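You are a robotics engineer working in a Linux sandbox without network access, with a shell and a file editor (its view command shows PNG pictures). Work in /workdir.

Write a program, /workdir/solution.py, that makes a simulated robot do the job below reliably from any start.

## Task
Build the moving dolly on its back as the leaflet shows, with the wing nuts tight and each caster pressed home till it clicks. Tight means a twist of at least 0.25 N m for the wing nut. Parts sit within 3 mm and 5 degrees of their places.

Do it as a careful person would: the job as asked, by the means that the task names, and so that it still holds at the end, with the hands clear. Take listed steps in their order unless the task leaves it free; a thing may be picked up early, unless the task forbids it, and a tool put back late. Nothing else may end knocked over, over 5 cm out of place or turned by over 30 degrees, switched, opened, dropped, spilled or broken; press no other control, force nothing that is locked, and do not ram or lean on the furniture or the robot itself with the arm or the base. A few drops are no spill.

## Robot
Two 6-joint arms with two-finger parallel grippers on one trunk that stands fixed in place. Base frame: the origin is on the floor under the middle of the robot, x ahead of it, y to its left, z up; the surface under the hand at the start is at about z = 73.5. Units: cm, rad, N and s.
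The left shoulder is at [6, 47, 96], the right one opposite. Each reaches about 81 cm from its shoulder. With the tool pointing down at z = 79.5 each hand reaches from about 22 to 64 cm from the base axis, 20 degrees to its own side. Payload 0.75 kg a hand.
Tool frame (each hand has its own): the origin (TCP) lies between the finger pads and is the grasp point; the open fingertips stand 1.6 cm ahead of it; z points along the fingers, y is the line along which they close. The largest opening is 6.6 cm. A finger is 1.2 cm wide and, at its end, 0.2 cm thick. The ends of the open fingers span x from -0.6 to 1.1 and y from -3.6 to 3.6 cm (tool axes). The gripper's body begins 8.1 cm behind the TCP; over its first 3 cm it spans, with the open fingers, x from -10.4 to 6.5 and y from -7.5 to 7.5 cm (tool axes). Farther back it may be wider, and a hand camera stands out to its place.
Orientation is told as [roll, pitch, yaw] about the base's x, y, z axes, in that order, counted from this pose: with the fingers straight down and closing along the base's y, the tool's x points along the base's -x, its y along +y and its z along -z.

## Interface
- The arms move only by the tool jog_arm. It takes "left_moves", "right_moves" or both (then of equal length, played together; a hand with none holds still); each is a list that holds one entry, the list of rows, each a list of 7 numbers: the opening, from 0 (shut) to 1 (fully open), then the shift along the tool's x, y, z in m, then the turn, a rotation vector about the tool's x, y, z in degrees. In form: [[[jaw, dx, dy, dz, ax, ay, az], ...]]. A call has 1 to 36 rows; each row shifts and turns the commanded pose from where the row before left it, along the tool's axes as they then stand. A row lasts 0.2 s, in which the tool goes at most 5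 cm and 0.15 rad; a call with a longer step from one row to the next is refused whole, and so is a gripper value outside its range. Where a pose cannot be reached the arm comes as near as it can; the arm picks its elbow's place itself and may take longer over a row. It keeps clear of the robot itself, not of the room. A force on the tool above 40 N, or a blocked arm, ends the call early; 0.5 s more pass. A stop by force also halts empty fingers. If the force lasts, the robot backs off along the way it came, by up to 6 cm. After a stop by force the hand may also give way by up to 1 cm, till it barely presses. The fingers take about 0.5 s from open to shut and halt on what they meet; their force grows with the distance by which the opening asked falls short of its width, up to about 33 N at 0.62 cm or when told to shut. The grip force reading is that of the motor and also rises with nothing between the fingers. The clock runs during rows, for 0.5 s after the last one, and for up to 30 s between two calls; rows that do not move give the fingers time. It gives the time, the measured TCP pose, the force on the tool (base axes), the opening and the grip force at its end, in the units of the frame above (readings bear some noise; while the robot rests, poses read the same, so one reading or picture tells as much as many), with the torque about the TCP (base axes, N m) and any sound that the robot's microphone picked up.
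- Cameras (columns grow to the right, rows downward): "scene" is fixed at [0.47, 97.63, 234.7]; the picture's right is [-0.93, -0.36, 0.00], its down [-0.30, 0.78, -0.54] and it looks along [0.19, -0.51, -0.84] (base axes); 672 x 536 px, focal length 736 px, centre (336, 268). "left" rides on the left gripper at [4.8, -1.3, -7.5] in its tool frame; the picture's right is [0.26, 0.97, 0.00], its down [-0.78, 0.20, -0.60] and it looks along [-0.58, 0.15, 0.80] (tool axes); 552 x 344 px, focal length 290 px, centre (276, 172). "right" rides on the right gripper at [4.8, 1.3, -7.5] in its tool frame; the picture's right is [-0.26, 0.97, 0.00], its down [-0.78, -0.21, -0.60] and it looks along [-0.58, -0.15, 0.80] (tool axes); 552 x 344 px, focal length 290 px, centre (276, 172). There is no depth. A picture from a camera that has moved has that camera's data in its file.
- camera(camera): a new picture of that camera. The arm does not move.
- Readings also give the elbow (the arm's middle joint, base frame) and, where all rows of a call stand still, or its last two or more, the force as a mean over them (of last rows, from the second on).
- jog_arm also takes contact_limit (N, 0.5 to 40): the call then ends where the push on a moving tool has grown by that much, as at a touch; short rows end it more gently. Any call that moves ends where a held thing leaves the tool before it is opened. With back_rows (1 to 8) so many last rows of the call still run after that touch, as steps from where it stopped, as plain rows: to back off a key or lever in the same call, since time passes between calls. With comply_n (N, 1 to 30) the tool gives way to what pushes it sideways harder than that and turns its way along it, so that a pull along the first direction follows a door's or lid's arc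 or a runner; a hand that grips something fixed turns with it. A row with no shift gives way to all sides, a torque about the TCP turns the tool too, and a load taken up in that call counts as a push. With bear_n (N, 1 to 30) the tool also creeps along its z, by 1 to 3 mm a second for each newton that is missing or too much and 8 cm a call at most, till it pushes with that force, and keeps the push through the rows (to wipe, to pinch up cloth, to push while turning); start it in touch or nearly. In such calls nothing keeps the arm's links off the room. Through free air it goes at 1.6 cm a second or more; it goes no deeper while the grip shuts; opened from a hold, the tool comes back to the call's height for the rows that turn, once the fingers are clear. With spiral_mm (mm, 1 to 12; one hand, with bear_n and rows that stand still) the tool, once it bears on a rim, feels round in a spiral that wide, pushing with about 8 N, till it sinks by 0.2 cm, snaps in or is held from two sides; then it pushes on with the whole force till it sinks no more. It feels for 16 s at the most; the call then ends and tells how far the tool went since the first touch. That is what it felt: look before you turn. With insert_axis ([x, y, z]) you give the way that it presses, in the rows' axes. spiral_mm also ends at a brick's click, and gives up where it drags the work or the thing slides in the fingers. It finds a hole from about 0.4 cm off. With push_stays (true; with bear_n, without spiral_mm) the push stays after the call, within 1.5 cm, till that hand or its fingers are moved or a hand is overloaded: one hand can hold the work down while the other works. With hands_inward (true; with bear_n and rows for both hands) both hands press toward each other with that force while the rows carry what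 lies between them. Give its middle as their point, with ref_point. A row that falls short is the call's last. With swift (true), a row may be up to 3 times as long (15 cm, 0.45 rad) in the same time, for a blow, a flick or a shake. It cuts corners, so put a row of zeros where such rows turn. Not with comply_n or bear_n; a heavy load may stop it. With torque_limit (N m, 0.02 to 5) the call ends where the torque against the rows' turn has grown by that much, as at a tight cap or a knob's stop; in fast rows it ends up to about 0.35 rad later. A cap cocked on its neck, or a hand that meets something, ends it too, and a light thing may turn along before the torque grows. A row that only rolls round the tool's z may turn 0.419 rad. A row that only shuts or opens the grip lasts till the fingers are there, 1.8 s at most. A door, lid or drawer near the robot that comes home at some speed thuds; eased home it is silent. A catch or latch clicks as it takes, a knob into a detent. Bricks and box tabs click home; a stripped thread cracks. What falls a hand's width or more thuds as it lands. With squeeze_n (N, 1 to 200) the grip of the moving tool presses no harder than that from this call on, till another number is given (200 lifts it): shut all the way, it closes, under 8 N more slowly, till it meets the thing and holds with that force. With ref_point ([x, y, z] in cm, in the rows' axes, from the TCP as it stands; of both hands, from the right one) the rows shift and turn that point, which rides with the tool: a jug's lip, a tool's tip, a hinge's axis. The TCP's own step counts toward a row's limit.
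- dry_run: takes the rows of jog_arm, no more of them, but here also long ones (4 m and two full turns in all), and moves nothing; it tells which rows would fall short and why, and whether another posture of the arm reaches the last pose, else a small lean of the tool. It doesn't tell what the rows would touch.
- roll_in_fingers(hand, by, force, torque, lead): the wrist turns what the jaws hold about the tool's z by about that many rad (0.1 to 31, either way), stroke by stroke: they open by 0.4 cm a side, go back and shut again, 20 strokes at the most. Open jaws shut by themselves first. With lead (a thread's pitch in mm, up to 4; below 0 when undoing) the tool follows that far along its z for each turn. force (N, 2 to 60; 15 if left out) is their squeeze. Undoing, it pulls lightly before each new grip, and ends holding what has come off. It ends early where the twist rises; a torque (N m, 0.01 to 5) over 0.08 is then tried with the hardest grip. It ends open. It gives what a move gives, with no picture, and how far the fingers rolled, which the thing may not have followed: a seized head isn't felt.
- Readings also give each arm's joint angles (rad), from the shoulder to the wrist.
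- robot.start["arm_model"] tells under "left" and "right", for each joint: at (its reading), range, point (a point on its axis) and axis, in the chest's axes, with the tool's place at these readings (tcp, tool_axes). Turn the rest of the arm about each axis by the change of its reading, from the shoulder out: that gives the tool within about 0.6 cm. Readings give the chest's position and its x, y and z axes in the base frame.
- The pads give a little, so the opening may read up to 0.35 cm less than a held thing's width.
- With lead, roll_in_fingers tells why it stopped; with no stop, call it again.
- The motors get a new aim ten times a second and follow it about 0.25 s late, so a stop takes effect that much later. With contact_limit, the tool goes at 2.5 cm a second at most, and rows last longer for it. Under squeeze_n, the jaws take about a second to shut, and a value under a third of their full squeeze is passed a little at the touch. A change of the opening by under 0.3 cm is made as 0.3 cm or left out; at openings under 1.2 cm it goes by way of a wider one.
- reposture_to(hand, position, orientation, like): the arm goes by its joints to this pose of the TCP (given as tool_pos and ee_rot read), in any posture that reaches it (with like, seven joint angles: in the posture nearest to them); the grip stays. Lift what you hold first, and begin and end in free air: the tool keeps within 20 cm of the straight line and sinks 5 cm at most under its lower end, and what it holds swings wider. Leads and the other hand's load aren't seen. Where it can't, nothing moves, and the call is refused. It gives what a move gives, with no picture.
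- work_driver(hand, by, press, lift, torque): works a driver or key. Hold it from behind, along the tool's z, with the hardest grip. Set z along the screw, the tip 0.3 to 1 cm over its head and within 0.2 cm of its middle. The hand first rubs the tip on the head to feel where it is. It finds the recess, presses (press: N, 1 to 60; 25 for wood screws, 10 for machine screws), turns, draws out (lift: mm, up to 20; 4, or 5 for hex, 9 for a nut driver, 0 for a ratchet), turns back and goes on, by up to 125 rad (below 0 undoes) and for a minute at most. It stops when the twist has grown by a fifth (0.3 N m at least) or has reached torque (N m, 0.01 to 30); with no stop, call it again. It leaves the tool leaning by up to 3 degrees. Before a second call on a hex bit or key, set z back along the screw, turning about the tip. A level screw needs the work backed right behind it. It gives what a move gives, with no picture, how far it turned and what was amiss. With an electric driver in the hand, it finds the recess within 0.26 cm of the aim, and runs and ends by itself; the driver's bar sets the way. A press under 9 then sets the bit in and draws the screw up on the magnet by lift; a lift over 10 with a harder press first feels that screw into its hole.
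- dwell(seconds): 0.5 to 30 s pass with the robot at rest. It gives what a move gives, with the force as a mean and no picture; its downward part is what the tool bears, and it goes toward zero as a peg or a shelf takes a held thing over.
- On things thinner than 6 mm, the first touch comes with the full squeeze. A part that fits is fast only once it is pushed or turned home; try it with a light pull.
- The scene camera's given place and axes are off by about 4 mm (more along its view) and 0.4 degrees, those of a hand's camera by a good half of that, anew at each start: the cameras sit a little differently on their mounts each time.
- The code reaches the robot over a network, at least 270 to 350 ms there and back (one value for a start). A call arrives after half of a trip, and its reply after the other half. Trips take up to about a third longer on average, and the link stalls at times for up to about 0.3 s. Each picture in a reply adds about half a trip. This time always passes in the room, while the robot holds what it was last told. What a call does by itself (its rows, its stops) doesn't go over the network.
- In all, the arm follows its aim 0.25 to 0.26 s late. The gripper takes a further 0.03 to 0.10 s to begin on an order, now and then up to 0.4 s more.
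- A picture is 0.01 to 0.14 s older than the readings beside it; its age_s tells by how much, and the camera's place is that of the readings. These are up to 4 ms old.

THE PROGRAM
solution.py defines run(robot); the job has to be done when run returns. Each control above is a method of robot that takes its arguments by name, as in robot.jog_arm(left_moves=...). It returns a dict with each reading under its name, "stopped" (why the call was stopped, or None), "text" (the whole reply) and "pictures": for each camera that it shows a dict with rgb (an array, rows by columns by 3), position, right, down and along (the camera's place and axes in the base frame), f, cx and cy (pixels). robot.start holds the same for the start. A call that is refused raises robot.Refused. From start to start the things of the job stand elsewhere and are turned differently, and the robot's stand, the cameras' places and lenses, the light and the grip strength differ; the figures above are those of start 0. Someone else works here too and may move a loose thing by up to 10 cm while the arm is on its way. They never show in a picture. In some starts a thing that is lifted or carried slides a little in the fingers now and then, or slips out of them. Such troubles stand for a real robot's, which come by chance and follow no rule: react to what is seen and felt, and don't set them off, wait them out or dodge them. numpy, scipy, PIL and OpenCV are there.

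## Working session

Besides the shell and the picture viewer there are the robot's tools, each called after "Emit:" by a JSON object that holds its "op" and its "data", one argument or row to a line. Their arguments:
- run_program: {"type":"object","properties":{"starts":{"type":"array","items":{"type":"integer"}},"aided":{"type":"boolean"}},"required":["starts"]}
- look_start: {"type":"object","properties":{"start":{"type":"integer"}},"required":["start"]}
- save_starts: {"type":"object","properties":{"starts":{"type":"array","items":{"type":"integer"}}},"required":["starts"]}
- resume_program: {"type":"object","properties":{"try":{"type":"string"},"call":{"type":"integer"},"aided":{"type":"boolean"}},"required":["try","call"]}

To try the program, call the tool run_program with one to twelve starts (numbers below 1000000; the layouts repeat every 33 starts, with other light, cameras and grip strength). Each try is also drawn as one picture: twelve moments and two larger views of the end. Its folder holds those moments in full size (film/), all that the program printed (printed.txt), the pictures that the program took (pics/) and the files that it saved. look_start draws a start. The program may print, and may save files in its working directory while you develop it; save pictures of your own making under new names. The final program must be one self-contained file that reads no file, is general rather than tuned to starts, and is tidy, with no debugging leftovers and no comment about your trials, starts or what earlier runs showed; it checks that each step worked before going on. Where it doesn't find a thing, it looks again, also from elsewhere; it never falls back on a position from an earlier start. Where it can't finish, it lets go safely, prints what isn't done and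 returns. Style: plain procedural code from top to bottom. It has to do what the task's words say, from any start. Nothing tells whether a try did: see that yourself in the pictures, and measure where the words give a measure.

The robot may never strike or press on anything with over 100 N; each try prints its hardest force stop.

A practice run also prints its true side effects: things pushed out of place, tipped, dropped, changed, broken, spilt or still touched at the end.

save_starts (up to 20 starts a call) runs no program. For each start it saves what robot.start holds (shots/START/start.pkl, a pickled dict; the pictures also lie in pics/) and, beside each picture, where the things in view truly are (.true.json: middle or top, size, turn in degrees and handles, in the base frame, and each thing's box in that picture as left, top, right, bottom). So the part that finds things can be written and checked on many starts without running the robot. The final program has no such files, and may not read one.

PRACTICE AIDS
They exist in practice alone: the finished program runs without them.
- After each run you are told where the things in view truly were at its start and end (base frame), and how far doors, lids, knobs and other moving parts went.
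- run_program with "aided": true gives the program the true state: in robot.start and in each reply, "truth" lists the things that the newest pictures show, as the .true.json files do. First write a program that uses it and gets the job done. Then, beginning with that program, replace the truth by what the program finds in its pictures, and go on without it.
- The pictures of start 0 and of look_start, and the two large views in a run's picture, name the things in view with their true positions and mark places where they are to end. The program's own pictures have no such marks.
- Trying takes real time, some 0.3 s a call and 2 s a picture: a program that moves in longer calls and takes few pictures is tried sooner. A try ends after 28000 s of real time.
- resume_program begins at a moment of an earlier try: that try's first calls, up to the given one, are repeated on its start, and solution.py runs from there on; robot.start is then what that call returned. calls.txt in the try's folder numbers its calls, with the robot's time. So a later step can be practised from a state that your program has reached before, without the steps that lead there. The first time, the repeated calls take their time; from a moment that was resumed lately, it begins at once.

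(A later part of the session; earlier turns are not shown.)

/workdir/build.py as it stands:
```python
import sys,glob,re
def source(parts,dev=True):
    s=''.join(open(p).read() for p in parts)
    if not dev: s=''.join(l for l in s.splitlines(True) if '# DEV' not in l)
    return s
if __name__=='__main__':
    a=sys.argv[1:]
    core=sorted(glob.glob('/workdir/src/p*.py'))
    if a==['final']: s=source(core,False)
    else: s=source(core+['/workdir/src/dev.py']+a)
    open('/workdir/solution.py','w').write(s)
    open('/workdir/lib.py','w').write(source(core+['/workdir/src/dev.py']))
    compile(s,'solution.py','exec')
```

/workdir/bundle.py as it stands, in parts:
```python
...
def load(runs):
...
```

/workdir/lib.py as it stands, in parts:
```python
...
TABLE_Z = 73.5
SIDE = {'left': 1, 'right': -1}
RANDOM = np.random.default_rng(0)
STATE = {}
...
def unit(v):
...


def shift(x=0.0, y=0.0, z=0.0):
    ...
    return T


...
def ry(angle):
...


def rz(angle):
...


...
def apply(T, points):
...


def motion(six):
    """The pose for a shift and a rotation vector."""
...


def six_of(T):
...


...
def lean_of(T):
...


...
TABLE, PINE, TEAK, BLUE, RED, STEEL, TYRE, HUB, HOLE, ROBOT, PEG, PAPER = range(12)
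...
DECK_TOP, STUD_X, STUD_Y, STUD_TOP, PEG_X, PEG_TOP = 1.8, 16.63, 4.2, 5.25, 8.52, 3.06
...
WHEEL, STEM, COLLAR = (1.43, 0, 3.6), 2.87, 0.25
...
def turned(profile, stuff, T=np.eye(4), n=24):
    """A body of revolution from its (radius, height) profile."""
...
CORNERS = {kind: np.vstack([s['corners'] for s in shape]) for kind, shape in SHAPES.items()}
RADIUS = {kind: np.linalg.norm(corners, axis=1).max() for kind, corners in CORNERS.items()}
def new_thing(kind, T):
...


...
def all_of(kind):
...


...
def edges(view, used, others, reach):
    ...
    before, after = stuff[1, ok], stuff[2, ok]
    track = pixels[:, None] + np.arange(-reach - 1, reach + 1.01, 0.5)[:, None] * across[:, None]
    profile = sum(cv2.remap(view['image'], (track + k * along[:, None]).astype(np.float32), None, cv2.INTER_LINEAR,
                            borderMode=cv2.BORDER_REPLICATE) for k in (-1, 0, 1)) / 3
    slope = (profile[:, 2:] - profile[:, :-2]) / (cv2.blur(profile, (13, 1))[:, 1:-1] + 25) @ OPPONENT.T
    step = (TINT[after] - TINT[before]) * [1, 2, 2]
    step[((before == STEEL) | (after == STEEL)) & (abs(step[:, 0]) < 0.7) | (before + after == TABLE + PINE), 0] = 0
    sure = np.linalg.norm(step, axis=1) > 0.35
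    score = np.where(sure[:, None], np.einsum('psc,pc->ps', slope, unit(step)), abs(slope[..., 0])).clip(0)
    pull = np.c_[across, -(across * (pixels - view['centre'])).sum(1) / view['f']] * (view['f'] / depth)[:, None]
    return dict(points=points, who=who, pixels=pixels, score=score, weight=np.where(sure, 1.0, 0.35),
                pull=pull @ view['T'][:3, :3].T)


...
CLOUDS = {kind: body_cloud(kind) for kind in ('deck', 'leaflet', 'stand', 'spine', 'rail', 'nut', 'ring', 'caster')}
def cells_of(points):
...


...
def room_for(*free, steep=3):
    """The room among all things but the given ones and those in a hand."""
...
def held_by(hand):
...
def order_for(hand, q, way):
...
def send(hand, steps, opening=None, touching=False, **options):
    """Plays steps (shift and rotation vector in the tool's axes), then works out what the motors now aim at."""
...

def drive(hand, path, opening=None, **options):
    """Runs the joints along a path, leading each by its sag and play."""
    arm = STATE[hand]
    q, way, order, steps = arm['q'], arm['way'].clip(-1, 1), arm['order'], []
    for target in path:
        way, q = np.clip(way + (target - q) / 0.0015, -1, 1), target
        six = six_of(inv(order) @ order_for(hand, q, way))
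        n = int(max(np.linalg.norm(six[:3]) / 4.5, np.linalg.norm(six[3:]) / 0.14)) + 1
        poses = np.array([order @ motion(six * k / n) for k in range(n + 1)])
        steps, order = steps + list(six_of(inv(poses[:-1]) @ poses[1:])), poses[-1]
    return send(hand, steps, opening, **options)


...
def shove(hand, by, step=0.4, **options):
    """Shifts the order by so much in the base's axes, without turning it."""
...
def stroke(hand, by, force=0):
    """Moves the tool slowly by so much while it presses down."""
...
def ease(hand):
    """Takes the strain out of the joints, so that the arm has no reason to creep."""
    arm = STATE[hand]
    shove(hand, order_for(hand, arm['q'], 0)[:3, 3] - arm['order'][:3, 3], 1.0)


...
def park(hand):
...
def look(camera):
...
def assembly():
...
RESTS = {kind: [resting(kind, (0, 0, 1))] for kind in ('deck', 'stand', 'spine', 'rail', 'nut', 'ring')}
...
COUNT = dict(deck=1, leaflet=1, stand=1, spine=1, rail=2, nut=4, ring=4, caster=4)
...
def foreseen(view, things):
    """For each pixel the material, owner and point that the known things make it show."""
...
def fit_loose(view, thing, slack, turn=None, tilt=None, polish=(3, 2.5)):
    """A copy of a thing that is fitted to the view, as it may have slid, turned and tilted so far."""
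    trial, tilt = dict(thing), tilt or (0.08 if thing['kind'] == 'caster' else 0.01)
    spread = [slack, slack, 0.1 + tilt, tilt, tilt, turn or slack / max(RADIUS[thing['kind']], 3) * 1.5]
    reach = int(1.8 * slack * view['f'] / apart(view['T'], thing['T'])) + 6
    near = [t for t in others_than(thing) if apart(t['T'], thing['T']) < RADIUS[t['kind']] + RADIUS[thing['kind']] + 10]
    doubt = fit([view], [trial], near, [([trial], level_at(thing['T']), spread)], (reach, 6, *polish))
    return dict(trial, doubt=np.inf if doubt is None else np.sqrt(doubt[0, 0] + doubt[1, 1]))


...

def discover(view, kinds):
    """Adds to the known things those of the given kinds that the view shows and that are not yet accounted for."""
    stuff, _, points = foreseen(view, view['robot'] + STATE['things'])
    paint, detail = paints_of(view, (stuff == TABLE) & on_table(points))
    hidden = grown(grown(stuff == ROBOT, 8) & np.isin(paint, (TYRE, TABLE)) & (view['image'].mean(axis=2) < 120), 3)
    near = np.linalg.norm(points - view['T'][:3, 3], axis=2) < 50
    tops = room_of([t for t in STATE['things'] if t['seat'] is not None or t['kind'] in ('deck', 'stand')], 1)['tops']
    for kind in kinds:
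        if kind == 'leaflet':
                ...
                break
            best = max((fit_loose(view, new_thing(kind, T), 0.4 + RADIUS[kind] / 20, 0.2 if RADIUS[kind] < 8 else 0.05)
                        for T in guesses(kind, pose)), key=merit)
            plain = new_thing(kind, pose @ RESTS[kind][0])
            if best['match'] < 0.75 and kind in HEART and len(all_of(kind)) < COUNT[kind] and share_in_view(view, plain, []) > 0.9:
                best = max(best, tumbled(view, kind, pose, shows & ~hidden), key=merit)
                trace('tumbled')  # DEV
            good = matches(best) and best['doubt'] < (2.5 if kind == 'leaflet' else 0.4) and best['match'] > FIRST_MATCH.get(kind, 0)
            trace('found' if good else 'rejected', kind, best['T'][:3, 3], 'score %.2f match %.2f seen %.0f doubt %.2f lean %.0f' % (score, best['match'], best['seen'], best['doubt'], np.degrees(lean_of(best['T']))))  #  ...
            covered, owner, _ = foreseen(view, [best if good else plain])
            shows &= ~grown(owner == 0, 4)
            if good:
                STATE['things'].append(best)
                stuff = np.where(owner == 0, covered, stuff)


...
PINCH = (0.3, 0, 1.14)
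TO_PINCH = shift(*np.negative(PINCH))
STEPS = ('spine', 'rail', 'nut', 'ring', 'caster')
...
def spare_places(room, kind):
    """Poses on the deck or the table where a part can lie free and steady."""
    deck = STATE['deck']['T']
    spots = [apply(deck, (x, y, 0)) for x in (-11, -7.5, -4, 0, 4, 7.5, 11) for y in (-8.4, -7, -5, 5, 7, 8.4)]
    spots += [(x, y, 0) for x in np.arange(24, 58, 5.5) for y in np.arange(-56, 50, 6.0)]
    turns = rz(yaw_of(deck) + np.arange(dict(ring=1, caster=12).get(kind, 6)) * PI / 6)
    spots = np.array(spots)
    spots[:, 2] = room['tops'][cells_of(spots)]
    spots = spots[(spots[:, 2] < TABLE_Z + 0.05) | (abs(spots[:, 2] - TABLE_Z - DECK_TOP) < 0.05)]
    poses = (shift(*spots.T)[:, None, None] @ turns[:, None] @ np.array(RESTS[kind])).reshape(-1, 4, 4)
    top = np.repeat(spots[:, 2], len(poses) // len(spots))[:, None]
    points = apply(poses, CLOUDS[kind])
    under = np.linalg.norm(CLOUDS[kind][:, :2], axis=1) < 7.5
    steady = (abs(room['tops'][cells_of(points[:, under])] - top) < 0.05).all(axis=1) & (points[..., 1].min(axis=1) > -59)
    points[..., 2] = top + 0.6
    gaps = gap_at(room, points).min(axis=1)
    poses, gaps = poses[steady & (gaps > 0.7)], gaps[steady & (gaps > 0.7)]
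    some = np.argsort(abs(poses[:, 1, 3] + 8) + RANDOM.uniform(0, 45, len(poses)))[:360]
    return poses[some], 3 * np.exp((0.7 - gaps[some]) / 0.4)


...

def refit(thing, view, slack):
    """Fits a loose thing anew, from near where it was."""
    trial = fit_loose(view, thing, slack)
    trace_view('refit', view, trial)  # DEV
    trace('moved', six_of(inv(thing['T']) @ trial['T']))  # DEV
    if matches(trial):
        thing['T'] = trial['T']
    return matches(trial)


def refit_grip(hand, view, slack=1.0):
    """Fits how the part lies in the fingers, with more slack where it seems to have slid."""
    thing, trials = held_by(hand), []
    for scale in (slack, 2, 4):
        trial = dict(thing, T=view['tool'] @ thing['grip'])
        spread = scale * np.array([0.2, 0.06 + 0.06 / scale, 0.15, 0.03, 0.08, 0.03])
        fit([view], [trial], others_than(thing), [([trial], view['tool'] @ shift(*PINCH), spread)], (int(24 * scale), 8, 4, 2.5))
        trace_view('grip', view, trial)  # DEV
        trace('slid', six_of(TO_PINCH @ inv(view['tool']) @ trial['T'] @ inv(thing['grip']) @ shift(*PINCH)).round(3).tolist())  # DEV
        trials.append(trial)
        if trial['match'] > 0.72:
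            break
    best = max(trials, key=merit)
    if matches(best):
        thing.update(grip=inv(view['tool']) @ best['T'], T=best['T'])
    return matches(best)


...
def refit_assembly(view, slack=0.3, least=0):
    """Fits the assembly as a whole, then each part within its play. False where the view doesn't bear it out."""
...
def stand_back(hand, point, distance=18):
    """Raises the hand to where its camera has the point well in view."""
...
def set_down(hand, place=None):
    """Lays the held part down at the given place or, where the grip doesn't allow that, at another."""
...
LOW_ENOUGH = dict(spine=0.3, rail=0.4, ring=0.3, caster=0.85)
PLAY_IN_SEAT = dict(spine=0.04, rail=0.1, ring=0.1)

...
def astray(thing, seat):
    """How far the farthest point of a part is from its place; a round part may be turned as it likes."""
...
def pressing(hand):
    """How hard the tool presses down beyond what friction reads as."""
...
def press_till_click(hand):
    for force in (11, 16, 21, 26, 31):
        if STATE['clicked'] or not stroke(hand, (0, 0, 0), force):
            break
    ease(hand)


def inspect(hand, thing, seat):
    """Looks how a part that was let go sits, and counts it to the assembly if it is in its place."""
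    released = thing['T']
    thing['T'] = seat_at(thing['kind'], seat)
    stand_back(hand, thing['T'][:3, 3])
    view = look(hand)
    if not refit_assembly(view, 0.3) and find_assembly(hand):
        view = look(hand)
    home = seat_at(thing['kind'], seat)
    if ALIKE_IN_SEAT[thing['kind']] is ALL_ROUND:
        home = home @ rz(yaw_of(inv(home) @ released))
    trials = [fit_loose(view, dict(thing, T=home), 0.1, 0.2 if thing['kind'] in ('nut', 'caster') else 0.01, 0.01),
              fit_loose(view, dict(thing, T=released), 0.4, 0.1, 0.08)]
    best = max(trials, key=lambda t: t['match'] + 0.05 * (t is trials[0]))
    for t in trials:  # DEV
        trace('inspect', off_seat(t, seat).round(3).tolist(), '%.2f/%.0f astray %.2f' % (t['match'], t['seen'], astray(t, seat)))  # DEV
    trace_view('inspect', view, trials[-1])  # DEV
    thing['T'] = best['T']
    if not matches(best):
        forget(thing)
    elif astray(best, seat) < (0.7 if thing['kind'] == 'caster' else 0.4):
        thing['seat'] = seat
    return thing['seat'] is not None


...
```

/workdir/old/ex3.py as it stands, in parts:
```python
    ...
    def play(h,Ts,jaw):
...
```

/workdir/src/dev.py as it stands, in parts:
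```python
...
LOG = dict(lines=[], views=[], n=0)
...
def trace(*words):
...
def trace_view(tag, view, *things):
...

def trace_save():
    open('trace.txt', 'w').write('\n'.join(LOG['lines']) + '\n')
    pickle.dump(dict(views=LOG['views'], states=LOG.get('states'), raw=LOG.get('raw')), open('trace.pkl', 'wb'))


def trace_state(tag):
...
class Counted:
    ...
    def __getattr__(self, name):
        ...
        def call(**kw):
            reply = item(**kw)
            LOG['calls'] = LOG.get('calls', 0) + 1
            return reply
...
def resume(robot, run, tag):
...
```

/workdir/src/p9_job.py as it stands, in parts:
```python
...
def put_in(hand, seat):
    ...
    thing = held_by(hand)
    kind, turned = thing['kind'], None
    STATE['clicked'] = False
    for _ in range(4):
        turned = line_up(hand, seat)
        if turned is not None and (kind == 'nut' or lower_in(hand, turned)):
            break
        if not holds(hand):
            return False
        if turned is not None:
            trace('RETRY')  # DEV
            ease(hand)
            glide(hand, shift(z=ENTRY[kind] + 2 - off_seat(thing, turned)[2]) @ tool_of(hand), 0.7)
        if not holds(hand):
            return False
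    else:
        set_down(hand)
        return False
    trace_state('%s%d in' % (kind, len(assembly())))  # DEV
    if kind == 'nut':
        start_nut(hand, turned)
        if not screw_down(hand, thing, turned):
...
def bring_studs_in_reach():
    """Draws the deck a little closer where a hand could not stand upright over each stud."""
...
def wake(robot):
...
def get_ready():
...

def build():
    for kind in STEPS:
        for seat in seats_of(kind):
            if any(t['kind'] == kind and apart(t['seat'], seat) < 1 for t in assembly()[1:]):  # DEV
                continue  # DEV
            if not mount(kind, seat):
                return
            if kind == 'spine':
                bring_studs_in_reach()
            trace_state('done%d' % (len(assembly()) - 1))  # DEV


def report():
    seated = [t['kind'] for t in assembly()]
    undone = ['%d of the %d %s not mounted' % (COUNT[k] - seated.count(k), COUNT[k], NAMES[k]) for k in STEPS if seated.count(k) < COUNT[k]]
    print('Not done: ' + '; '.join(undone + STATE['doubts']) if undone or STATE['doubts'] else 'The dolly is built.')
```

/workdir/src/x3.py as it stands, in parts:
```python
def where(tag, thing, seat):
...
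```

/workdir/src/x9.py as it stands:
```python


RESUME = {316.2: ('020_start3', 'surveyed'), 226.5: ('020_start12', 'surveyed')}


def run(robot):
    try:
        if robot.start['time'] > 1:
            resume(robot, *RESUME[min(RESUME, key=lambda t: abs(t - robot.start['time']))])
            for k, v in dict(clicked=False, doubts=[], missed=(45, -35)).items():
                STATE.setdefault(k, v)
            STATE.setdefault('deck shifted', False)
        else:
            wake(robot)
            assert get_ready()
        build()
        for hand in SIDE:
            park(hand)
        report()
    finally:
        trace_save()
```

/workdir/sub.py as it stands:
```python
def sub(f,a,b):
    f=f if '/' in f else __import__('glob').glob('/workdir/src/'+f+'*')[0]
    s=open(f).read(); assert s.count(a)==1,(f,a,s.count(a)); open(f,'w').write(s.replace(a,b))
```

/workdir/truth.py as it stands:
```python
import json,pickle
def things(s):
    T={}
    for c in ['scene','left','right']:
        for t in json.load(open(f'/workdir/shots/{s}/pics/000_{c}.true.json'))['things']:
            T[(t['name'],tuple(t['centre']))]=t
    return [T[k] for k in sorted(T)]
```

```bash
cd /workdir && python3 - <<'E'
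from sub import sub
# long things: an end has to be in view
sub('p6b','''def discover(view, kinds):''','''def end_in_view(view, thing, clues):
    """Whether the clues tell how far along its own length a long thing lies."""
    along = np.eye(3)[np.ptp(CORNERS[thing['kind']], axis=0).argmax()]
    cover = [clues[foreseen(view, [dict(thing, T=thing['T'] @ shift(*slide * along))])[1] == 0].sum() for slide in (0, 3, -3)]
    return cover[0] > max(cover[1:]) + 100


def discover(view, kinds):''')
sub('p6b','''            trace('found' if good''','''            if good and kind in ('stand', 'spine', 'rail'):
                good = end_in_view(view, best, np.where(shows, 1, -1) * (np.isin(stuff, (TABLE, PINE)) & ~hidden))
            trace('found' if good''')
# holes of held things may look bright
sub('p3','''    score = np.where(sure[:, None], np.einsum('psc,pc->ps', slope, unit(step)), abs(slope[..., 0])).clip(0)
''','''    see_through = ((before == HOLE) | (after == HOLE)) & bool(used[0]['held'])
    score = np.where((sure & ~see_through)[:, None], np.einsum('psc,pc->ps', slope, unit(step)), abs(slope[..., 0])).clip(0)
''')
sub('p8','''def refit(thing, view, slack):
    """Fits a loose thing anew, from near where it was."""
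    trial = fit_loose(view, thing, slack)
''','''def swivels(kind, turns):
    """Turns of a part about its round axes, which leave much of its outline as it is."""
    turns = np.r_[turns, np.negative(turns)]
    return dict(nut=[*rz(turns)], caster=[*rz(turns), *(shift(*WHEEL) @ ry(turns) @ inv(shift(*WHEEL)))]).get(kind, [])


def refit(thing, view, slack):
    """Fits a loose thing anew, from near where it was."""
    trial = fit_loose(view, thing, slack)
    if trial['match'] < 0.72:
        trial = max([trial] + [fit_loose(view, dict(thing, T=thing['T'] @ T), slack) for T in swivels(thing['kind'], (0.3, 0.6, 1.0))], key=merit)
''')
sub('p8','''    """Fits how the part lies in the fingers, with more slack where it seems to have slid."""
    thing, trials = held_by(hand), []
    for scale in (slack, 2, 4):
        trial = dict(thing, T=view['tool'] @ thing['grip'])
''','''    """Fits how the part lies in the fingers, with more slack where it seems to have slid or turned."""
    thing, trials = held_by(hand), []
    for scale, T in [(slack, np.eye(4))] + [(1, T) for T in swivels(thing['kind'], (0.2, 0.45))] + [(2, np.eye(4)), (4, np.eye(4))]:
        trial = dict(thing, T=view['tool'] @ thing['grip'] @ T)
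''')
sub('p8','''        trace_view('grip', view, trial)  # DEV
        trace('slid', six_of(TO_PINCH @ inv(view['tool']) @ trial['T'] @ inv(thing['grip']) @ shift(*PINCH)).round(3).tolist())  # DEV
        trials.append(trial)
        if trial['match'] > 0.72:
            break
    best = max(trials, key=merit)
''','''        trial['drawn'] = STATE.get('drawn')  # DEV
        trials.append(trial)
        if trials[0]['match'] > 0.76:
            break
    best = max(trials, key=merit)
    STATE['drawn'] = best['drawn']  # DEV
    trace_view('grip', view, best)  # DEV
    trace('slid', len(trials), six_of(TO_PINCH @ inv(view['tool']) @ best['T'] @ inv(thing['grip']) @ shift(*PINCH)).round(2).tolist())  # DEV
''')
sub('p7','''np.array(RESTS[kind])).reshape''','''np.array(RESTS[kind][:2])).reshape''')
sub('p8','''    elif astray(best, seat) < (0.7 if thing['kind'] == 'caster' else 0.4):''','''    elif astray(best, seat) < NEAR_ENOUGH[thing['kind']]:''')
sub('p8','''PLAY_IN_SEAT =''','''# A part that seems no farther than this from its place is on its pins; one that isn't lies much farther off.
NEAR_ENOUGH = dict(spine=0.65, rail=0.6, nut=0.35, ring=0.8, caster=0.8)
PLAY_IN_SEAT =''')
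sub('p8','''    for force in (11, 16, 21, 26, 31):
        if STATE['clicked'] or not stroke(hand, (0, 0, 0), force):
            break
''','''    for force in range(11, 52, 5):
        if STATE['clicked'] or pressing(hand) > 27 or not stroke(hand, (0, 0, 0), force):
            break
''')
sub('p5','''def drive(hand, path, opening=None, **options):
    """Runs the joints along a path, leading each by its sag and play."""
    arm = STATE[hand]
    q, way, order, steps = arm['q'], arm['way'].clip(-1, 1), arm['order'], []
    for target in path:
        way, q = np.clip(way + (target - q) / 0.0015, -1, 1), target
        six = six_of(inv(order) @ order_for(hand, q, way))
        n = int(max(np.linalg.norm(six[:3]) / 4.5, np.linalg.norm(six[3:]) / 0.14)) + 1
        poses = np.array([order @ motion(six * k / n) for k in range(n + 1)])
        steps, order = steps + list(six_of(inv(poses[:-1]) @ poses[1:])), poses[-1]
    return send(hand, steps, opening, **options)
''','''def steps_between(A, B, step=4.5):
    six = six_of(inv(A) @ B)
    n = int(max(np.linalg.norm(six[:3]) / step, np.linalg.norm(six[3:]) / 0.14)) + 1
    poses = np.array([A @ motion(six * k / n) for k in range(n + 1)])
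    return list(six_of(inv(poses[:-1]) @ poses[1:]))


def drive(hand, path, opening=None, **options):
    """Runs the joints along a path, leading each by its sag and play."""
    arm = STATE[hand]
    q, way, order, steps = arm['q'], arm['way'].clip(-1, 1), arm['order'], []
    for target in path:
        way, q = np.clip(way + (target - q) / 0.0015, -1, 1), target
        steps += steps_between(order, order_for(hand, q, way))
        order = order_for(hand, q, way)
    return send(hand, steps, opening, **options)
''')
sub('p5','''    shove(hand, order_for(hand, arm['q'], 0)[:3, 3] - arm['order'][:3, 3], 1.0)
''','''    send(hand, steps_between(arm['order'], order_for(hand, arm['q'], 0), 1.5))
''')
sub('/workdir/src/dev.py','''            reply = item(**kw)
''','''            t0 = time.time()
            reply = item(**kw)
            LOG[name] = LOG.get(name, 0) + time.time() - t0
''')
sub('/workdir/src/dev.py','''def trace_save():
''','''def trace_save():
    trace('TIME cpu %.0f jog %.0f camera %.0f' % (time.process_time(), LOG.get('jog_arm', 0), LOG.get('camera', 0)))
''')
E
python3 build.py src/x9.py; cat t_d.py
```

```text
from bundle import *
from truth import things
from t_c import draw
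import time
def truth_for(s):
    return [(L.KIND_OF[t['name']],np.array(t['centre']),t) for t in things(s%33) if t['name'] in L.KIND_OF]
def centre(t):
    c=apply(t['T'],L.CORNERS[t['kind']]); return (c.min(0)+c.max(0))/2
def compare(s):
    out=[];tr=truth_for(s)
    for k,c,t in tr:
        d=[np.hypot(*(centre(o)-c)[:2]) for o in L.all_of(k)]
        if not d or min(d)>(3 if k=='caster' else 1.8): out.append('MISS %s %s tilt %s'%(k,c[:2],t.get('tilt')))
    for o in L.STATE['things']:
        d=[np.hypot(*(centre(o)-c)[:2]) for k,c,t in tr if k==o['kind']]
        if o['kind']!='leaflet' and (not d or min(d)>(3 if o['kind']=='caster' else 1.8)): out.append('extra %s %s'%(o['kind'],centre(o)[:2].round(1)))
    return out
if __name__=='__main__':
  for name in sys.argv[1:]:
    s=int(name.split('start')[1]); vs=load([name+'/../'+name][:0] or []) 
    D=pickle.load(open(f'runs/{name}/trace.pkl','rb'))
    L.STATE.update(pickle.loads(D['states']['surveyed']))
    vs=[v for v in D['views'] if v['tag']=='take_in']
    L.STATE['deck']['name']=object(); L.STATE['things']=[L.STATE['deck']]+[dict(t,name=object()) for t in vs[0]['things'] if t['kind']=='leaflet']; L.LOG['lines']=[]; t0=time.time()
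    for k,v in enumerate(vs):
        rgb=cv2.imdecode(v['png'],1); view=dict(v['view'],rgb=rgb,image=cv2.GaussianBlur(rgb.astype(np.float32),(0,0),0.6))
        view['robot']=[dict(t,name=object()) for t in view['robot']]; L.trace('=== ',k); take_in(view)
        cv2.imwrite(f'v/d{s}_{k:02d}.png',draw(view,L.STATE['things'],1.3))
    open(f'v/d{s}.txt','w').write('\n'.join(L.LOG['lines']))
    pickle.dump(dict(L.STATE),open(f'v/state{s%33}.pkl','wb'))
    print(name,len(vs),'%.0fs'%(time.time()-t0),{k:len(L.all_of(k)) for k in L.COLOUR if len(L.all_of(k))!=dict(rail=2,nut=4,ring=4,caster=4).get(k,1)},compare(s),flush=True)
```

```bash
cd /workdir && (timeout 560 python3 t_d.py 020_start3 019_start17 019_start6 019_start20 > v/o1.txt 2>&1 & timeout 560 python3 t_d.py 020_start12 019_start24 019_start15 019_start32 > v/o2.txt 2>&1; wait; cat v/o1.txt v/o2.txt; grep -h "^\(found\|rejected\|FORGET\) \(stand\|spine\|rail\)" v/d3.txt v/d12.txt v/d17.txt v/d24.txt | cut -c1-110)
```

```text
020_start3 84 374s {'spine': 0} ['MISS spine [28.   5.4] tilt 0', 'extra nut [ 36.8 -26.7]']
019_start17 24 74s {} ['extra nut [ 49.2 -25.6]']
019_start6 19 89s {} ['extra stand [ 40.5 -31.9]']
020_start12 47 173s {} ['extra stand [ 47.4 -38. ]']
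019_start24 23 165s {'rail': 1, 'nut': 3} ['MISS rail [32.1 26.4] tilt 0', 'MISS nut [ 19.7 -29. ] tilt 0', 'extra stand [ 37.4 -42.7]']
019_start15 18 135s {} ['extra nut [ 25.8 -35.8]']
found rail [47.66 30.46 73.4 ] score 1.26 match 0.98 seen 270 doubt 0.08 lean 0
rejected rail [55.68 49.05 73.46] score 0.96 match 0.59 seen 112 doubt 0.15 lean 0
rejected rail [50.81 53.48 73.47] score 0.58 match 0.31 seen 187 doubt 0.10 lean 0
rejected rail [56.18 48.49 73.49] score 0.47 match 0.29 seen 153 doubt 0.13 lean 0
found spine [28.44  5.45 74.27] score 1.20 match 0.94 seen 177 doubt 0.08 lean 0
rejected rail [54.34 50.22 73.53] score 0.96 match 0.88 seen 185 doubt 0.05 lean 0
rejected rail [50.85 53.59 73.5 ] score 0.51 match 0.61 seen 63 doubt 0.12 lean 0
found rail [54.34 50.33 73.5 ] score 0.45 match 0.95 seen 118 doubt 0.09 lean 0
rejected stand [ 55.32 -37.94  73.53] score 0.93 match 0.58 seen 92 doubt 0.10 lean 0
found stand [ 47.95 -37.99  73.6 ] score 1.42 match 0.89 seen 220 doubt 0.07 lean 0
FORGET spine [28.48  5.41 74.31]
found spine [42.82 13.94 76.12] score 1.48 match 0.78 seen 280 doubt 0.07 lean 0
FORGET spine [42.82 13.94 76.11]
rejected spine [44.84 14.33 76.1 ] score 1.01 match 0.52 seen 142 doubt 0.22 lean 0
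rejected spine [45.53 13.74 76.1 ] score 1.29 match 0.56 seen 191 doubt 0.27 lean 0
rejected spine [44.75 14.42 76.1 ] score 0.68 match 0.55 seen 97 doubt 0.21 lean 0
rejected spine [42.46 12.92 76.11] score 1.11 match 0.54 seen 180 doubt 0.10 lean 0
found spine [44.73 14.02 76.11] score 1.38 match 0.63 seen 197 doubt 0.17 lean 0
FORGET spine [44.73 14.02 76.11]
rejected spine [46.83 16.56 76.11] score 0.88 match 0.42 seen 122 doubt 0.22 lean 0
rejected spine [50.68 18.76 76.09] score 1.41 match 0.43 seen 178 doubt 0.23 lean 0
rejected spine [47.25 16.66 76.1 ] score 1.31 match 0.59 seen 232 doubt 0.21 lean 0
rejected spine [50.76 18.56 76.12] score 1.48 match 0.62 seen 280 doubt 0.22 lean 0
rejected spine [57.   22.06 76.12] score 1.29 match 0.56 seen 278 doubt 0.09 lean 1
rejected spine [63.4  28.02 74.31] score 0.47 match 0.38 seen 188 doubt 0.40 lean 0
rejected spine [50.1  18.72 76.11] score 1.48 match 0.44 seen 232 doubt 0.10 lean 0
rejected spine [48.79 17.72 76.11] score 1.36 match 0.57 seen 206 doubt 0.31 lean 0
found spine [42.73 14.23 76.13] score 1.46 match 0.72 seen 253 doubt 0.05 lean 0
FORGET spine [42.73 14.23 76.11]
rejected spine [43.47 13.37 76.11] score 1.12 match 0.55 seen 177 doubt 0.08 lean 0
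found spine [43.97 13.38 76.11] score 1.21 match 0.64 seen 197 doubt 0.12 lean 0
FORGET spine [43.97 13.38 76.11]
rejected spine [56.34 21.48 76.11] score 1.23 match 0.57 seen 261 doubt 0.25 lean 0
rejected spine [71.28 32.88 74.3 ] score 0.84 match 0.34 seen 253 doubt 0.69 lean 0
rejected spine [53.91 20.13 76.12] score 1.47 match 0.59 seen 280 doubt 0.17 lean 0
rejected spine [46.71 16.67 76.11] score 1.38 match 0.59 seen 202 doubt 0.19 lean 0
rejected spine [48.54 16.9  76.12] score 1.45 match 0.62 seen 278 doubt 0.10 lean 0
rejected spine [60.29 23.79 74.29] score 1.07 match 0.58 seen 145 doubt 0.51 lean 0
rejected spine [58.64 25.22 74.29] score 0.83 match 0.43 seen 140 doubt 0.45 lean 0
rejected spine [50.79 18.64 76.11] score 1.31 match 0.42 seen 168 doubt 0.24 lean 0
rejected spine [47.32 15.99 76.12] score 1.21 match 0.50 seen 181 doubt 0.19 lean 0
found spine [45.48 15.44 76.11] score 0.69 match 0.61 seen 123 doubt 0.17 lean 0
FORGET spine [45.39 15.6  76.11]
rejected spine [50.17 18.39 76.11] score 1.40 match 0.56 seen 232 doubt 0.18 lean 0
rejected spine [50.38 18.08 76.11] score 1.46 match 0.46 seen 183 doubt 0.23 lean 0
rejected spine [47.65 15.65 76.11] score 0.97 match 0.47 seen 123 doubt 0.27 lean 0
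rejected spine [49.85 16.9  76.12] score 1.46 match 0.53 seen 225 doubt 0.12 lean 0
rejected spine [50.5  16.3  76.12] score 1.22 match 0.58 seen 196 doubt 0.30 lean 0
rejected spine [47.25 15.63 76.1 ] score 0.98 match 0.45 seen 130 doubt 0.21 lean 0
rejected spine [45.84 14.88 76.11] score 0.62 match 0.31 seen 92 doubt 0.16 lean 0
rejected spine [47.16 16.48 76.11] score 1.34 match 0.49 seen 174 doubt 0.22 lean 0
rejected spine [38.17 11.04 76.11] score 1.13 match 0.52 seen 160 doubt 0.19 lean 0
rejected spine [42.97 13.25 76.1 ] score 0.88 match 0.66 seen 128 doubt 0.08 lean 0
rejected spine [41.79 13.79 76.11] score 0.76 match 0.38 seen 103 doubt 0.15 lean 0
rejected spine [48.76 17.66 76.11] score 1.41 match 0.44 seen 178 doubt 0.26 lean 0
rejected spine [49.89 17.24 76.11] score 1.40 match 0.51 seen 200 doubt 0.29 lean 0
found spine [43.02 13.56 76.12] score 1.48 match 0.60 seen 219 doubt 0.11 lean 0
FORGET spine [43.02 13.56 76.11]
rejected spine [55.81 20.95 76.11] score 1.24 match 0.40 seen 186 doubt 0.13 lean 0
rejected spine [73.43 33.71 74.29] score 0.84 match 0.32 seen 259 doubt 0.68 lean 0
rejected spine [52.88 19.63 76.11] score 1.47 match 0.39 seen 202 doubt 0.14 lean 0
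found spine [49.58 17.71 76.11] score 1.46 match 0.63 seen 259 doubt 0.34 lean 0
FORGET spine [49.58 17.71 76.11]
rejected spine [59.73 25.49 74.31] score 0.77 match 0.51 seen 73 doubt 0.22 lean 0
rejected spine [64.76 25.87 74.31] score 0.54 match 0.37 seen 54 doubt 1.34 lean 0
rejected spine [30.07 22.79 74.31] score 0.57 match 0.77 seen 122 doubt 0.08 lean 0
found rail [45.19 34.74 73.45] score 1.03 match 0.93 seen 303 doubt 0.09 lean 0
found rail [46.19 44.66 73.49] score 1.02 match 0.96 seen 269 doubt 0.15 lean 0
found spine [29.44  5.84 74.28] score 1.25 match 0.99 seen 162 doubt 0.04 lean 0
found stand [ 47.5  -37.95  73.51] score 1.45 match 1.00 seen 187 doubt 0.05 lean 0
rejected rail [ 46.13 -34.31  73.53] score 0.45 match 0.16 seen 248 doubt 0.08 lean 0
rejected rail [ 46.34 -34.65  73.52] score 1.41 match 0.28 seen 236 doubt 0.20 lean 0
rejected rail [ 45.95 -34.82  73.52] score 1.07 match 0.21 seen 248 doubt 0.15 lean 0
rejected rail [39.56 26.22 73.44] score 1.01 match 0.97 seen 208 doubt 0.05 lean 0
found rail [31.63 37.79 73.48] score 0.47 match 0.95 seen 130 doubt 0.07 lean 0
found rail [39.77 26.18 73.39] score 1.37 match 0.98 seen 338 doubt 0.07 lean 0
found spine [18.61  1.34 74.32] score 0.56 match 0.94 seen 89 doubt 0.08 lean 0
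rejected stand [ 45.05 -43.47  73.51] score 0.69 match 0.62 seen 89 doubt 0.07 lean 0
found stand [ 37.61 -43.39  73.51] score 1.15 match 0.93 seen 178 doubt 0.07 lean 0
rejected stand [30.29 25.98 73.49] score 0.92 match 0.35 seen 162 doubt 0.08 lean 0
rejected stand [35.44 40.24 73.5 ] score 0.72 match 0.35 seen 149 doubt 0.11 lean 0
found rail [37.1  40.35 73.37] score 0.52 match 0.90 seen 245 doubt 0.05 lean 0
rejected stand [36.05 38.47 73.49] score 0.51 match 0.46 seen 79 doubt 0.10 lean 0
rejected rail [31.66 26.93 73.39] score 0.91 match 0.94 seen 265 doubt 0.03 lean 0
rejected stand [30.15 27.71 73.5 ] score 0.74 match 0.55 seen 84 doubt 0.07 lean 0
rejected stand [ 44.13 -42.42  73.51] score 0.72 match 0.32 seen 116 doubt 0.10 lean 0
found stand [ 37.45 -42.66  73.67] score 1.37 match 0.97 seen 173 doubt 0.05 lean 0
rejected rail [31.65 27.   73.38] score 0.97 match 0.95 seen 298 doubt 0.03 lean 0
found spine [18.72  0.43 74.33] score 1.26 match 0.89 seen 163 doubt 0.08 lean 0
```

```bash
cd /workdir && python3 - <<'E'
from sub import sub
sub('p6b','''end_in_view(view, best, np.where(shows, 1, -1) * (np.isin(stuff, (TABLE, PINE)) & ~hidden))''','''end_in_view(view, best, np.where(paint == stuff, -1, 1) * (np.isin(stuff, (TABLE, PINE)) & ~hidden))''')
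sub('p6b','''    along = np.eye(3)[np.ptp(CORNERS[thing['kind']], axis=0).argmax()]
    cover = [clues[foreseen(view, [dict(thing, T=thing['T'] @ shift(*slide * along))])[1] == 0].sum() for slide in (0, 3, -3)]
''','''    slid = [dict(thing, T=thing['T'] @ shift(*slide * LENGTHWISE[thing['kind']])) for slide in (0, 3, -3)]
    cover = [clues[foreseen(view, [t])[1] == 0].sum() for t in slid]
''')
sub('p6b','''TABLE_LOW, TABLE_HIGH =''','''LENGTHWISE = dict(spine=np.eye(3)[0], rail=np.eye(3)[1], stand=np.eye(3)[1])
TABLE_LOW, TABLE_HIGH =''')
sub('p6b','''kind in ('stand', 'spine', 'rail'):''','''kind in LENGTHWISE:''')
sub('p6b','''def end_in_view(''','''def propped(view, kind, pose, tops):
    """The best fit of a long part that lies aslant on other things."""
    eye, along, trials = view['T'][:3, 3], LENGTHWISE[kind], []
    for slide, pitch, roll in RANDOM.uniform(-1, 1, (100, 3)) * [8, 0.16, 0.3]:
        T = pose @ RESTS[kind][0] @ motion(np.r_[slide * along, pitch * np.cross(along, (0, 0, 1)) + roll * along])
        points = apply(T, CLOUDS[kind])
        lift = (tops[cells_of(points)] - points[:, 2]).max()
        trials.append(new_thing(kind, shift(*(eye - T[:3, 3]) * lift / (eye[2] - T[2, 3])) @ T))
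    for keep, slack in ((100, 1.5), (12, 1), (4, 0.4)):
        trials = sorted((fit_loose(view, t, slack, 0.05, slack / 15) for t in trials[-keep:]), key=merit)
    return trials[-1]


def end_in_view(''')
sub('p6b','''                trace('tumbled')  # DEV
''','''                trace('tumbled')  # DEV
            elif best['match'] < 0.85 and kind in STEPS[:2] and len(all_of(kind)) < COUNT[kind] and score > 0.9 and STATE['missed']:
                best = max(best, propped(view, kind, pose, tops), key=merit)
                trace('propped')  # DEV
''')
sub('p6b','''[slack, slack, 0.1 + tilt, tilt, tilt,''','''[slack, slack, 0.1 + tilt * max(RADIUS[thing['kind']] / 2 - 2, 1), tilt, tilt,''')
E
python3 build.py src/x9.py
cat > t_p.py <<'E'
from bundle import *
from t_c import draw
import time
name=sys.argv[1]
D=pickle.load(open(f'runs/{name}/trace.pkl','rb')); L.STATE.update(pickle.loads(D['states']['surveyed']))
n0=[int(l.split()[1]) for l in open(f'runs/{name}/trace.txt').read().split('MISHAPS')[int(sys.argv[2])].split('\n') if l.startswith('view ')][0]
base=[t for t in L.STATE['things'] if t['kind']!='spine']
for v in [v for v in D['views'] if v['tag']=='take_in' and v['n']>=n0][:9]:
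    rgb=cv2.imdecode(v['png'],1); view=dict(v['view'],rgb=rgb,image=cv2.GaussianBlur(rgb.astype(np.float32),(0,0),0.6))
    L.STATE['things']=list(base); L.LOG['lines']=[]; t0=time.time(); L.discover(view,('spine',))
    print(v['n'],'%.0fs'%(time.time()-t0),' | '.join(L.LOG['lines']))
E
python3 t_p.py 020_start3 1 > v/o1.txt 2>&1 & python3 t_p.py 020_start12 2 > v/o2.txt 2>&1; wait; cut -c1-250 v/o1.txt v/o2.txt
```

```text
Traceback (most recent call last):
  File "/workdir/t_p.py", line 10, in <module>
    L.STATE['things']=list(base); L.LOG['lines']=[]; t0=time.time(); L.discover(view,('spine',))
                                                                     ~~~~~~~~~~^^^^^^^^^^^^^^^^^
  File "/workdir/lib.py", line 1162, in discover
    elif best['match'] < 0.85 and kind in STEPS[:2] and len(all_of(kind)) < COUNT[kind] and score > 0.9 and STATE['missed']:
                                                                                                            ~~~~~^^^^^^^^^^
ValueError: The truth value of an array with more than one element is ambiguous. Use a.any() or a.all()
Traceback (most recent call last):
  File "/workdir/t_p.py", line 10, in <module>
    L.STATE['things']=list(base); L.LOG['lines']=[]; t0=time.time(); L.discover(view,('spine',))
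                                                                     ~~~~~~~~~~^^^^^^^^^^^^^^^^^
  File "/workdir/lib.py", line 1162, in discover
    elif best['match'] < 0.85 and kind in STEPS[:2] and len(all_of(kind)) < COUNT[kind] and score > 0.9 and STATE['missed']:
                                                                                                            ~~~~~^^^^^^^^^^
ValueError: The truth value of an array with more than one element is ambiguous. Use a.any() or a.all()
```

```bash
cd /workdir && python3 - <<'E'
from sub import sub
sub('p6b','''            elif best['match'] < 0.85 and kind in STEPS[:2] and len(all_of(kind)) < COUNT[kind] and score > 0.9 and STATE['missed']:
                best = max(best, propped(view, kind, pose, tops), key=merit)
''','''            elif best['match'] < 0.85 and kind in ('spine', 'rail') and len(all_of(kind)) < COUNT[kind] and score > 0.9:
                best = max(best, propped(view, best, pose), key=merit)
''')
sub('p6b','''def propped(view, kind, pose, tops):
    """The best fit of a long part that lies aslant on other things."""
    eye, along, trials = view['T'][:3, 3], LENGTHWISE[kind], []
''','''def propped(view, thing, pose):
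    """The best fit of a long part that lies aslant on other things, if there are any under it."""
    kind, tops = thing['kind'], room_for()['tops']
    eye, along, trials = view['T'][:3, 3], LENGTHWISE[kind], []
    if tops[cells_of(apply(thing['T'], 1.2 * CLOUDS[kind]))].max() < TABLE_Z + 0.5:
        return thing
''')
E
python3 build.py src/x9.py; python3 t_p.py 020_start3 1 > v/o1.txt 2>&1 & python3 t_p.py 020_start12 2 > v/o2.txt 2>&1; wait; cut -c1-250 v/o1.txt v/o2.txt
```

```text
76 10s propped | found spine [42.74 14.02 78.13] score 1.37 match 0.98 seen 209 doubt 0.04 lean 9
77 8s propped | found spine [42.62 13.9  78.81] score 1.39 match 0.88 seen 208 doubt 0.08 lean 16
78 8s propped | found spine [42.88 13.97 77.8 ] score 1.48 match 0.98 seen 202 doubt 0.07 lean 12
79 1s rejected spine [30.92  7.24 74.34] score 0.80 match 0.34 seen 127 doubt 0.36 lean 0
81 9s propped | found spine [42.75 13.91 77.71] score 1.03 match 0.93 seen 195 doubt 0.06 lean 16
82 9s propped | found spine [42.62 13.84 77.58] score 1.30 match 0.96 seen 202 doubt 0.09 lean 11
83 1s rejected spine [44.7  14.38 76.06] score 0.67 match 0.56 seen 97 doubt 0.23 lean 0
84 6s propped | found spine [42.61 13.85 77.58] score 1.11 match 0.98 seen 186 doubt 0.08 lean 11
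85 4s propped | found spine [42.71 13.9  77.59] score 1.39 match 0.94 seen 205 doubt 0.07 lean 11
69 10s propped | found spine [40.4  15.87 76.95] score 1.26 match 0.99 seen 152 doubt 0.04 lean 5
70 1s rejected spine [41.65 15.28 76.08] score 0.83 match 0.45 seen 102 doubt 0.18 lean 0
71 8s propped | rejected spine [40.86 15.92 76.51] score 1.09 match 0.95 seen 168 doubt 0.13 lean 13
72 2s rejected spine [41.82 15.4  76.13] score 0.82 match 0.27 seen 102 doubt 0.20 lean 0
73 8s propped | rejected spine [40.46 15.89 76.86] score 1.07 match 0.98 seen 165 doubt 0.10 lean 6
74 1s rejected spine [43.2  14.55 76.13] score 0.82 match 0.39 seen 108 doubt 0.30 lean 0
75 10s propped | rejected spine [40.43 16.   76.84] score 1.22 match 0.97 seen 212 doubt 0.04 lean 13
76 2s rejected spine [56.28  8.32 76.12] score 0.85 match 0.47 seen 101 doubt 0.10 lean 0
77 8s propped | found spine [40.34 15.94 77.02] score 1.08 match 1.00 seen 116 doubt 0.08 lean 7
```

```bash
cd /workdir && python3 - <<'E'
from sub import sub
sub('p6b','''np.where(paint == stuff, -1, 1) * (np.isin(stuff, (TABLE, PINE)) & ~hidden))''','''np.where(paint == stuff, -1, 1) * ((np.isin(stuff, (TABLE, PINE)) | shows) & ~hidden))''')
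sub('p6b','''and score > 0.9:''','''and score > 0.75:''')
sub('p6b','''(0.08 if thing['kind'] == 'caster' else 0.01)''','''(0.08 if thing['kind'] == 'caster' or lean_of(thing['T']) > 0.05 else 0.01)''')
sub('p9','''def report():
    seated = [t['kind'] for t in assembly()]
''','''def clear_away():
    """Sets down whatever is still held and takes the hands up to their own sides."""
    for hand in SIDE:
        if held_by(hand):
            set_down(hand)
        park(hand)


def look_over():
    """A last look at each end of the dolly, from well clear of it."""
    for hand in SIDE:
        stand_back(hand, apply(STATE['deck']['T'], (-STUD_X * SIDE[hand], 0, 5)), 33)
        if not refit_assembly(look(hand), 0.6, 25):
            STATE['doubts'].append('the %s end does not look as it should' % hand)


def report():
    seated = [t['kind'] for t in STATE['things'] if t['seat'] is not None]
''')
sub('p9','''def build():
''','''def build():
    """Mounts the parts in the leaflet's order. False where one of them can't be mounted."""
''')
sub('p9','''                return
            if kind == 'spine':
                bring_studs_in_reach()
            trace_state('done%d' % (len(assembly()) - 1))  # DEV
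''','''                return False
            if kind == 'spine':
                bring_studs_in_reach()
            trace_state('done%d' % (len(assembly()) - 1))  # DEV
    return True
''')
open('src/p9_job.py','a').write('''

def run(robot):
    wake(robot)
    built = False
    try:
        built = get_ready() and build()
    except robot.Refused as refusal:
        STATE['doubts'].append('a move was refused (%s)' % refusal)
    clear_away()
    if built:
        look_over()
    report()
''')
open('src/x9.py','w').write('''

RESUME = {}
whole_run = run


def run(robot):
    try:
        if robot.start['time'] > 1:
            resume(robot, *RESUME[min(RESUME, key=lambda t: abs(t - robot.start['time']))])
            for k, v in dict(clicked=False, doubts=[], missed=(45, -35)).items():
                STATE.setdefault(k, v)
            STATE.setdefault('deck shifted', False)
            built = build()
            clear_away()
            if built:
                look_over()
            report()
        else:
            whole_run(robot)
    finally:
        trace_save()
''')
E
sed -i "s/,s,1))/,s,count=1))/" res.py
python3 build.py src/x9.py && timeout 550 python3 mock.py 12 2>&1 | tail -5; grep -c . /tmp/mock/trace.txt; grep -E "^(PLAN|MISHAPS|STATE|TIME)" /tmp/mock/trace.txt | head -20
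```

```text
grep: /tmp/mock/trace.txt: No such file or directory
grep: /tmp/mock/trace.txt: No such file or directory
```

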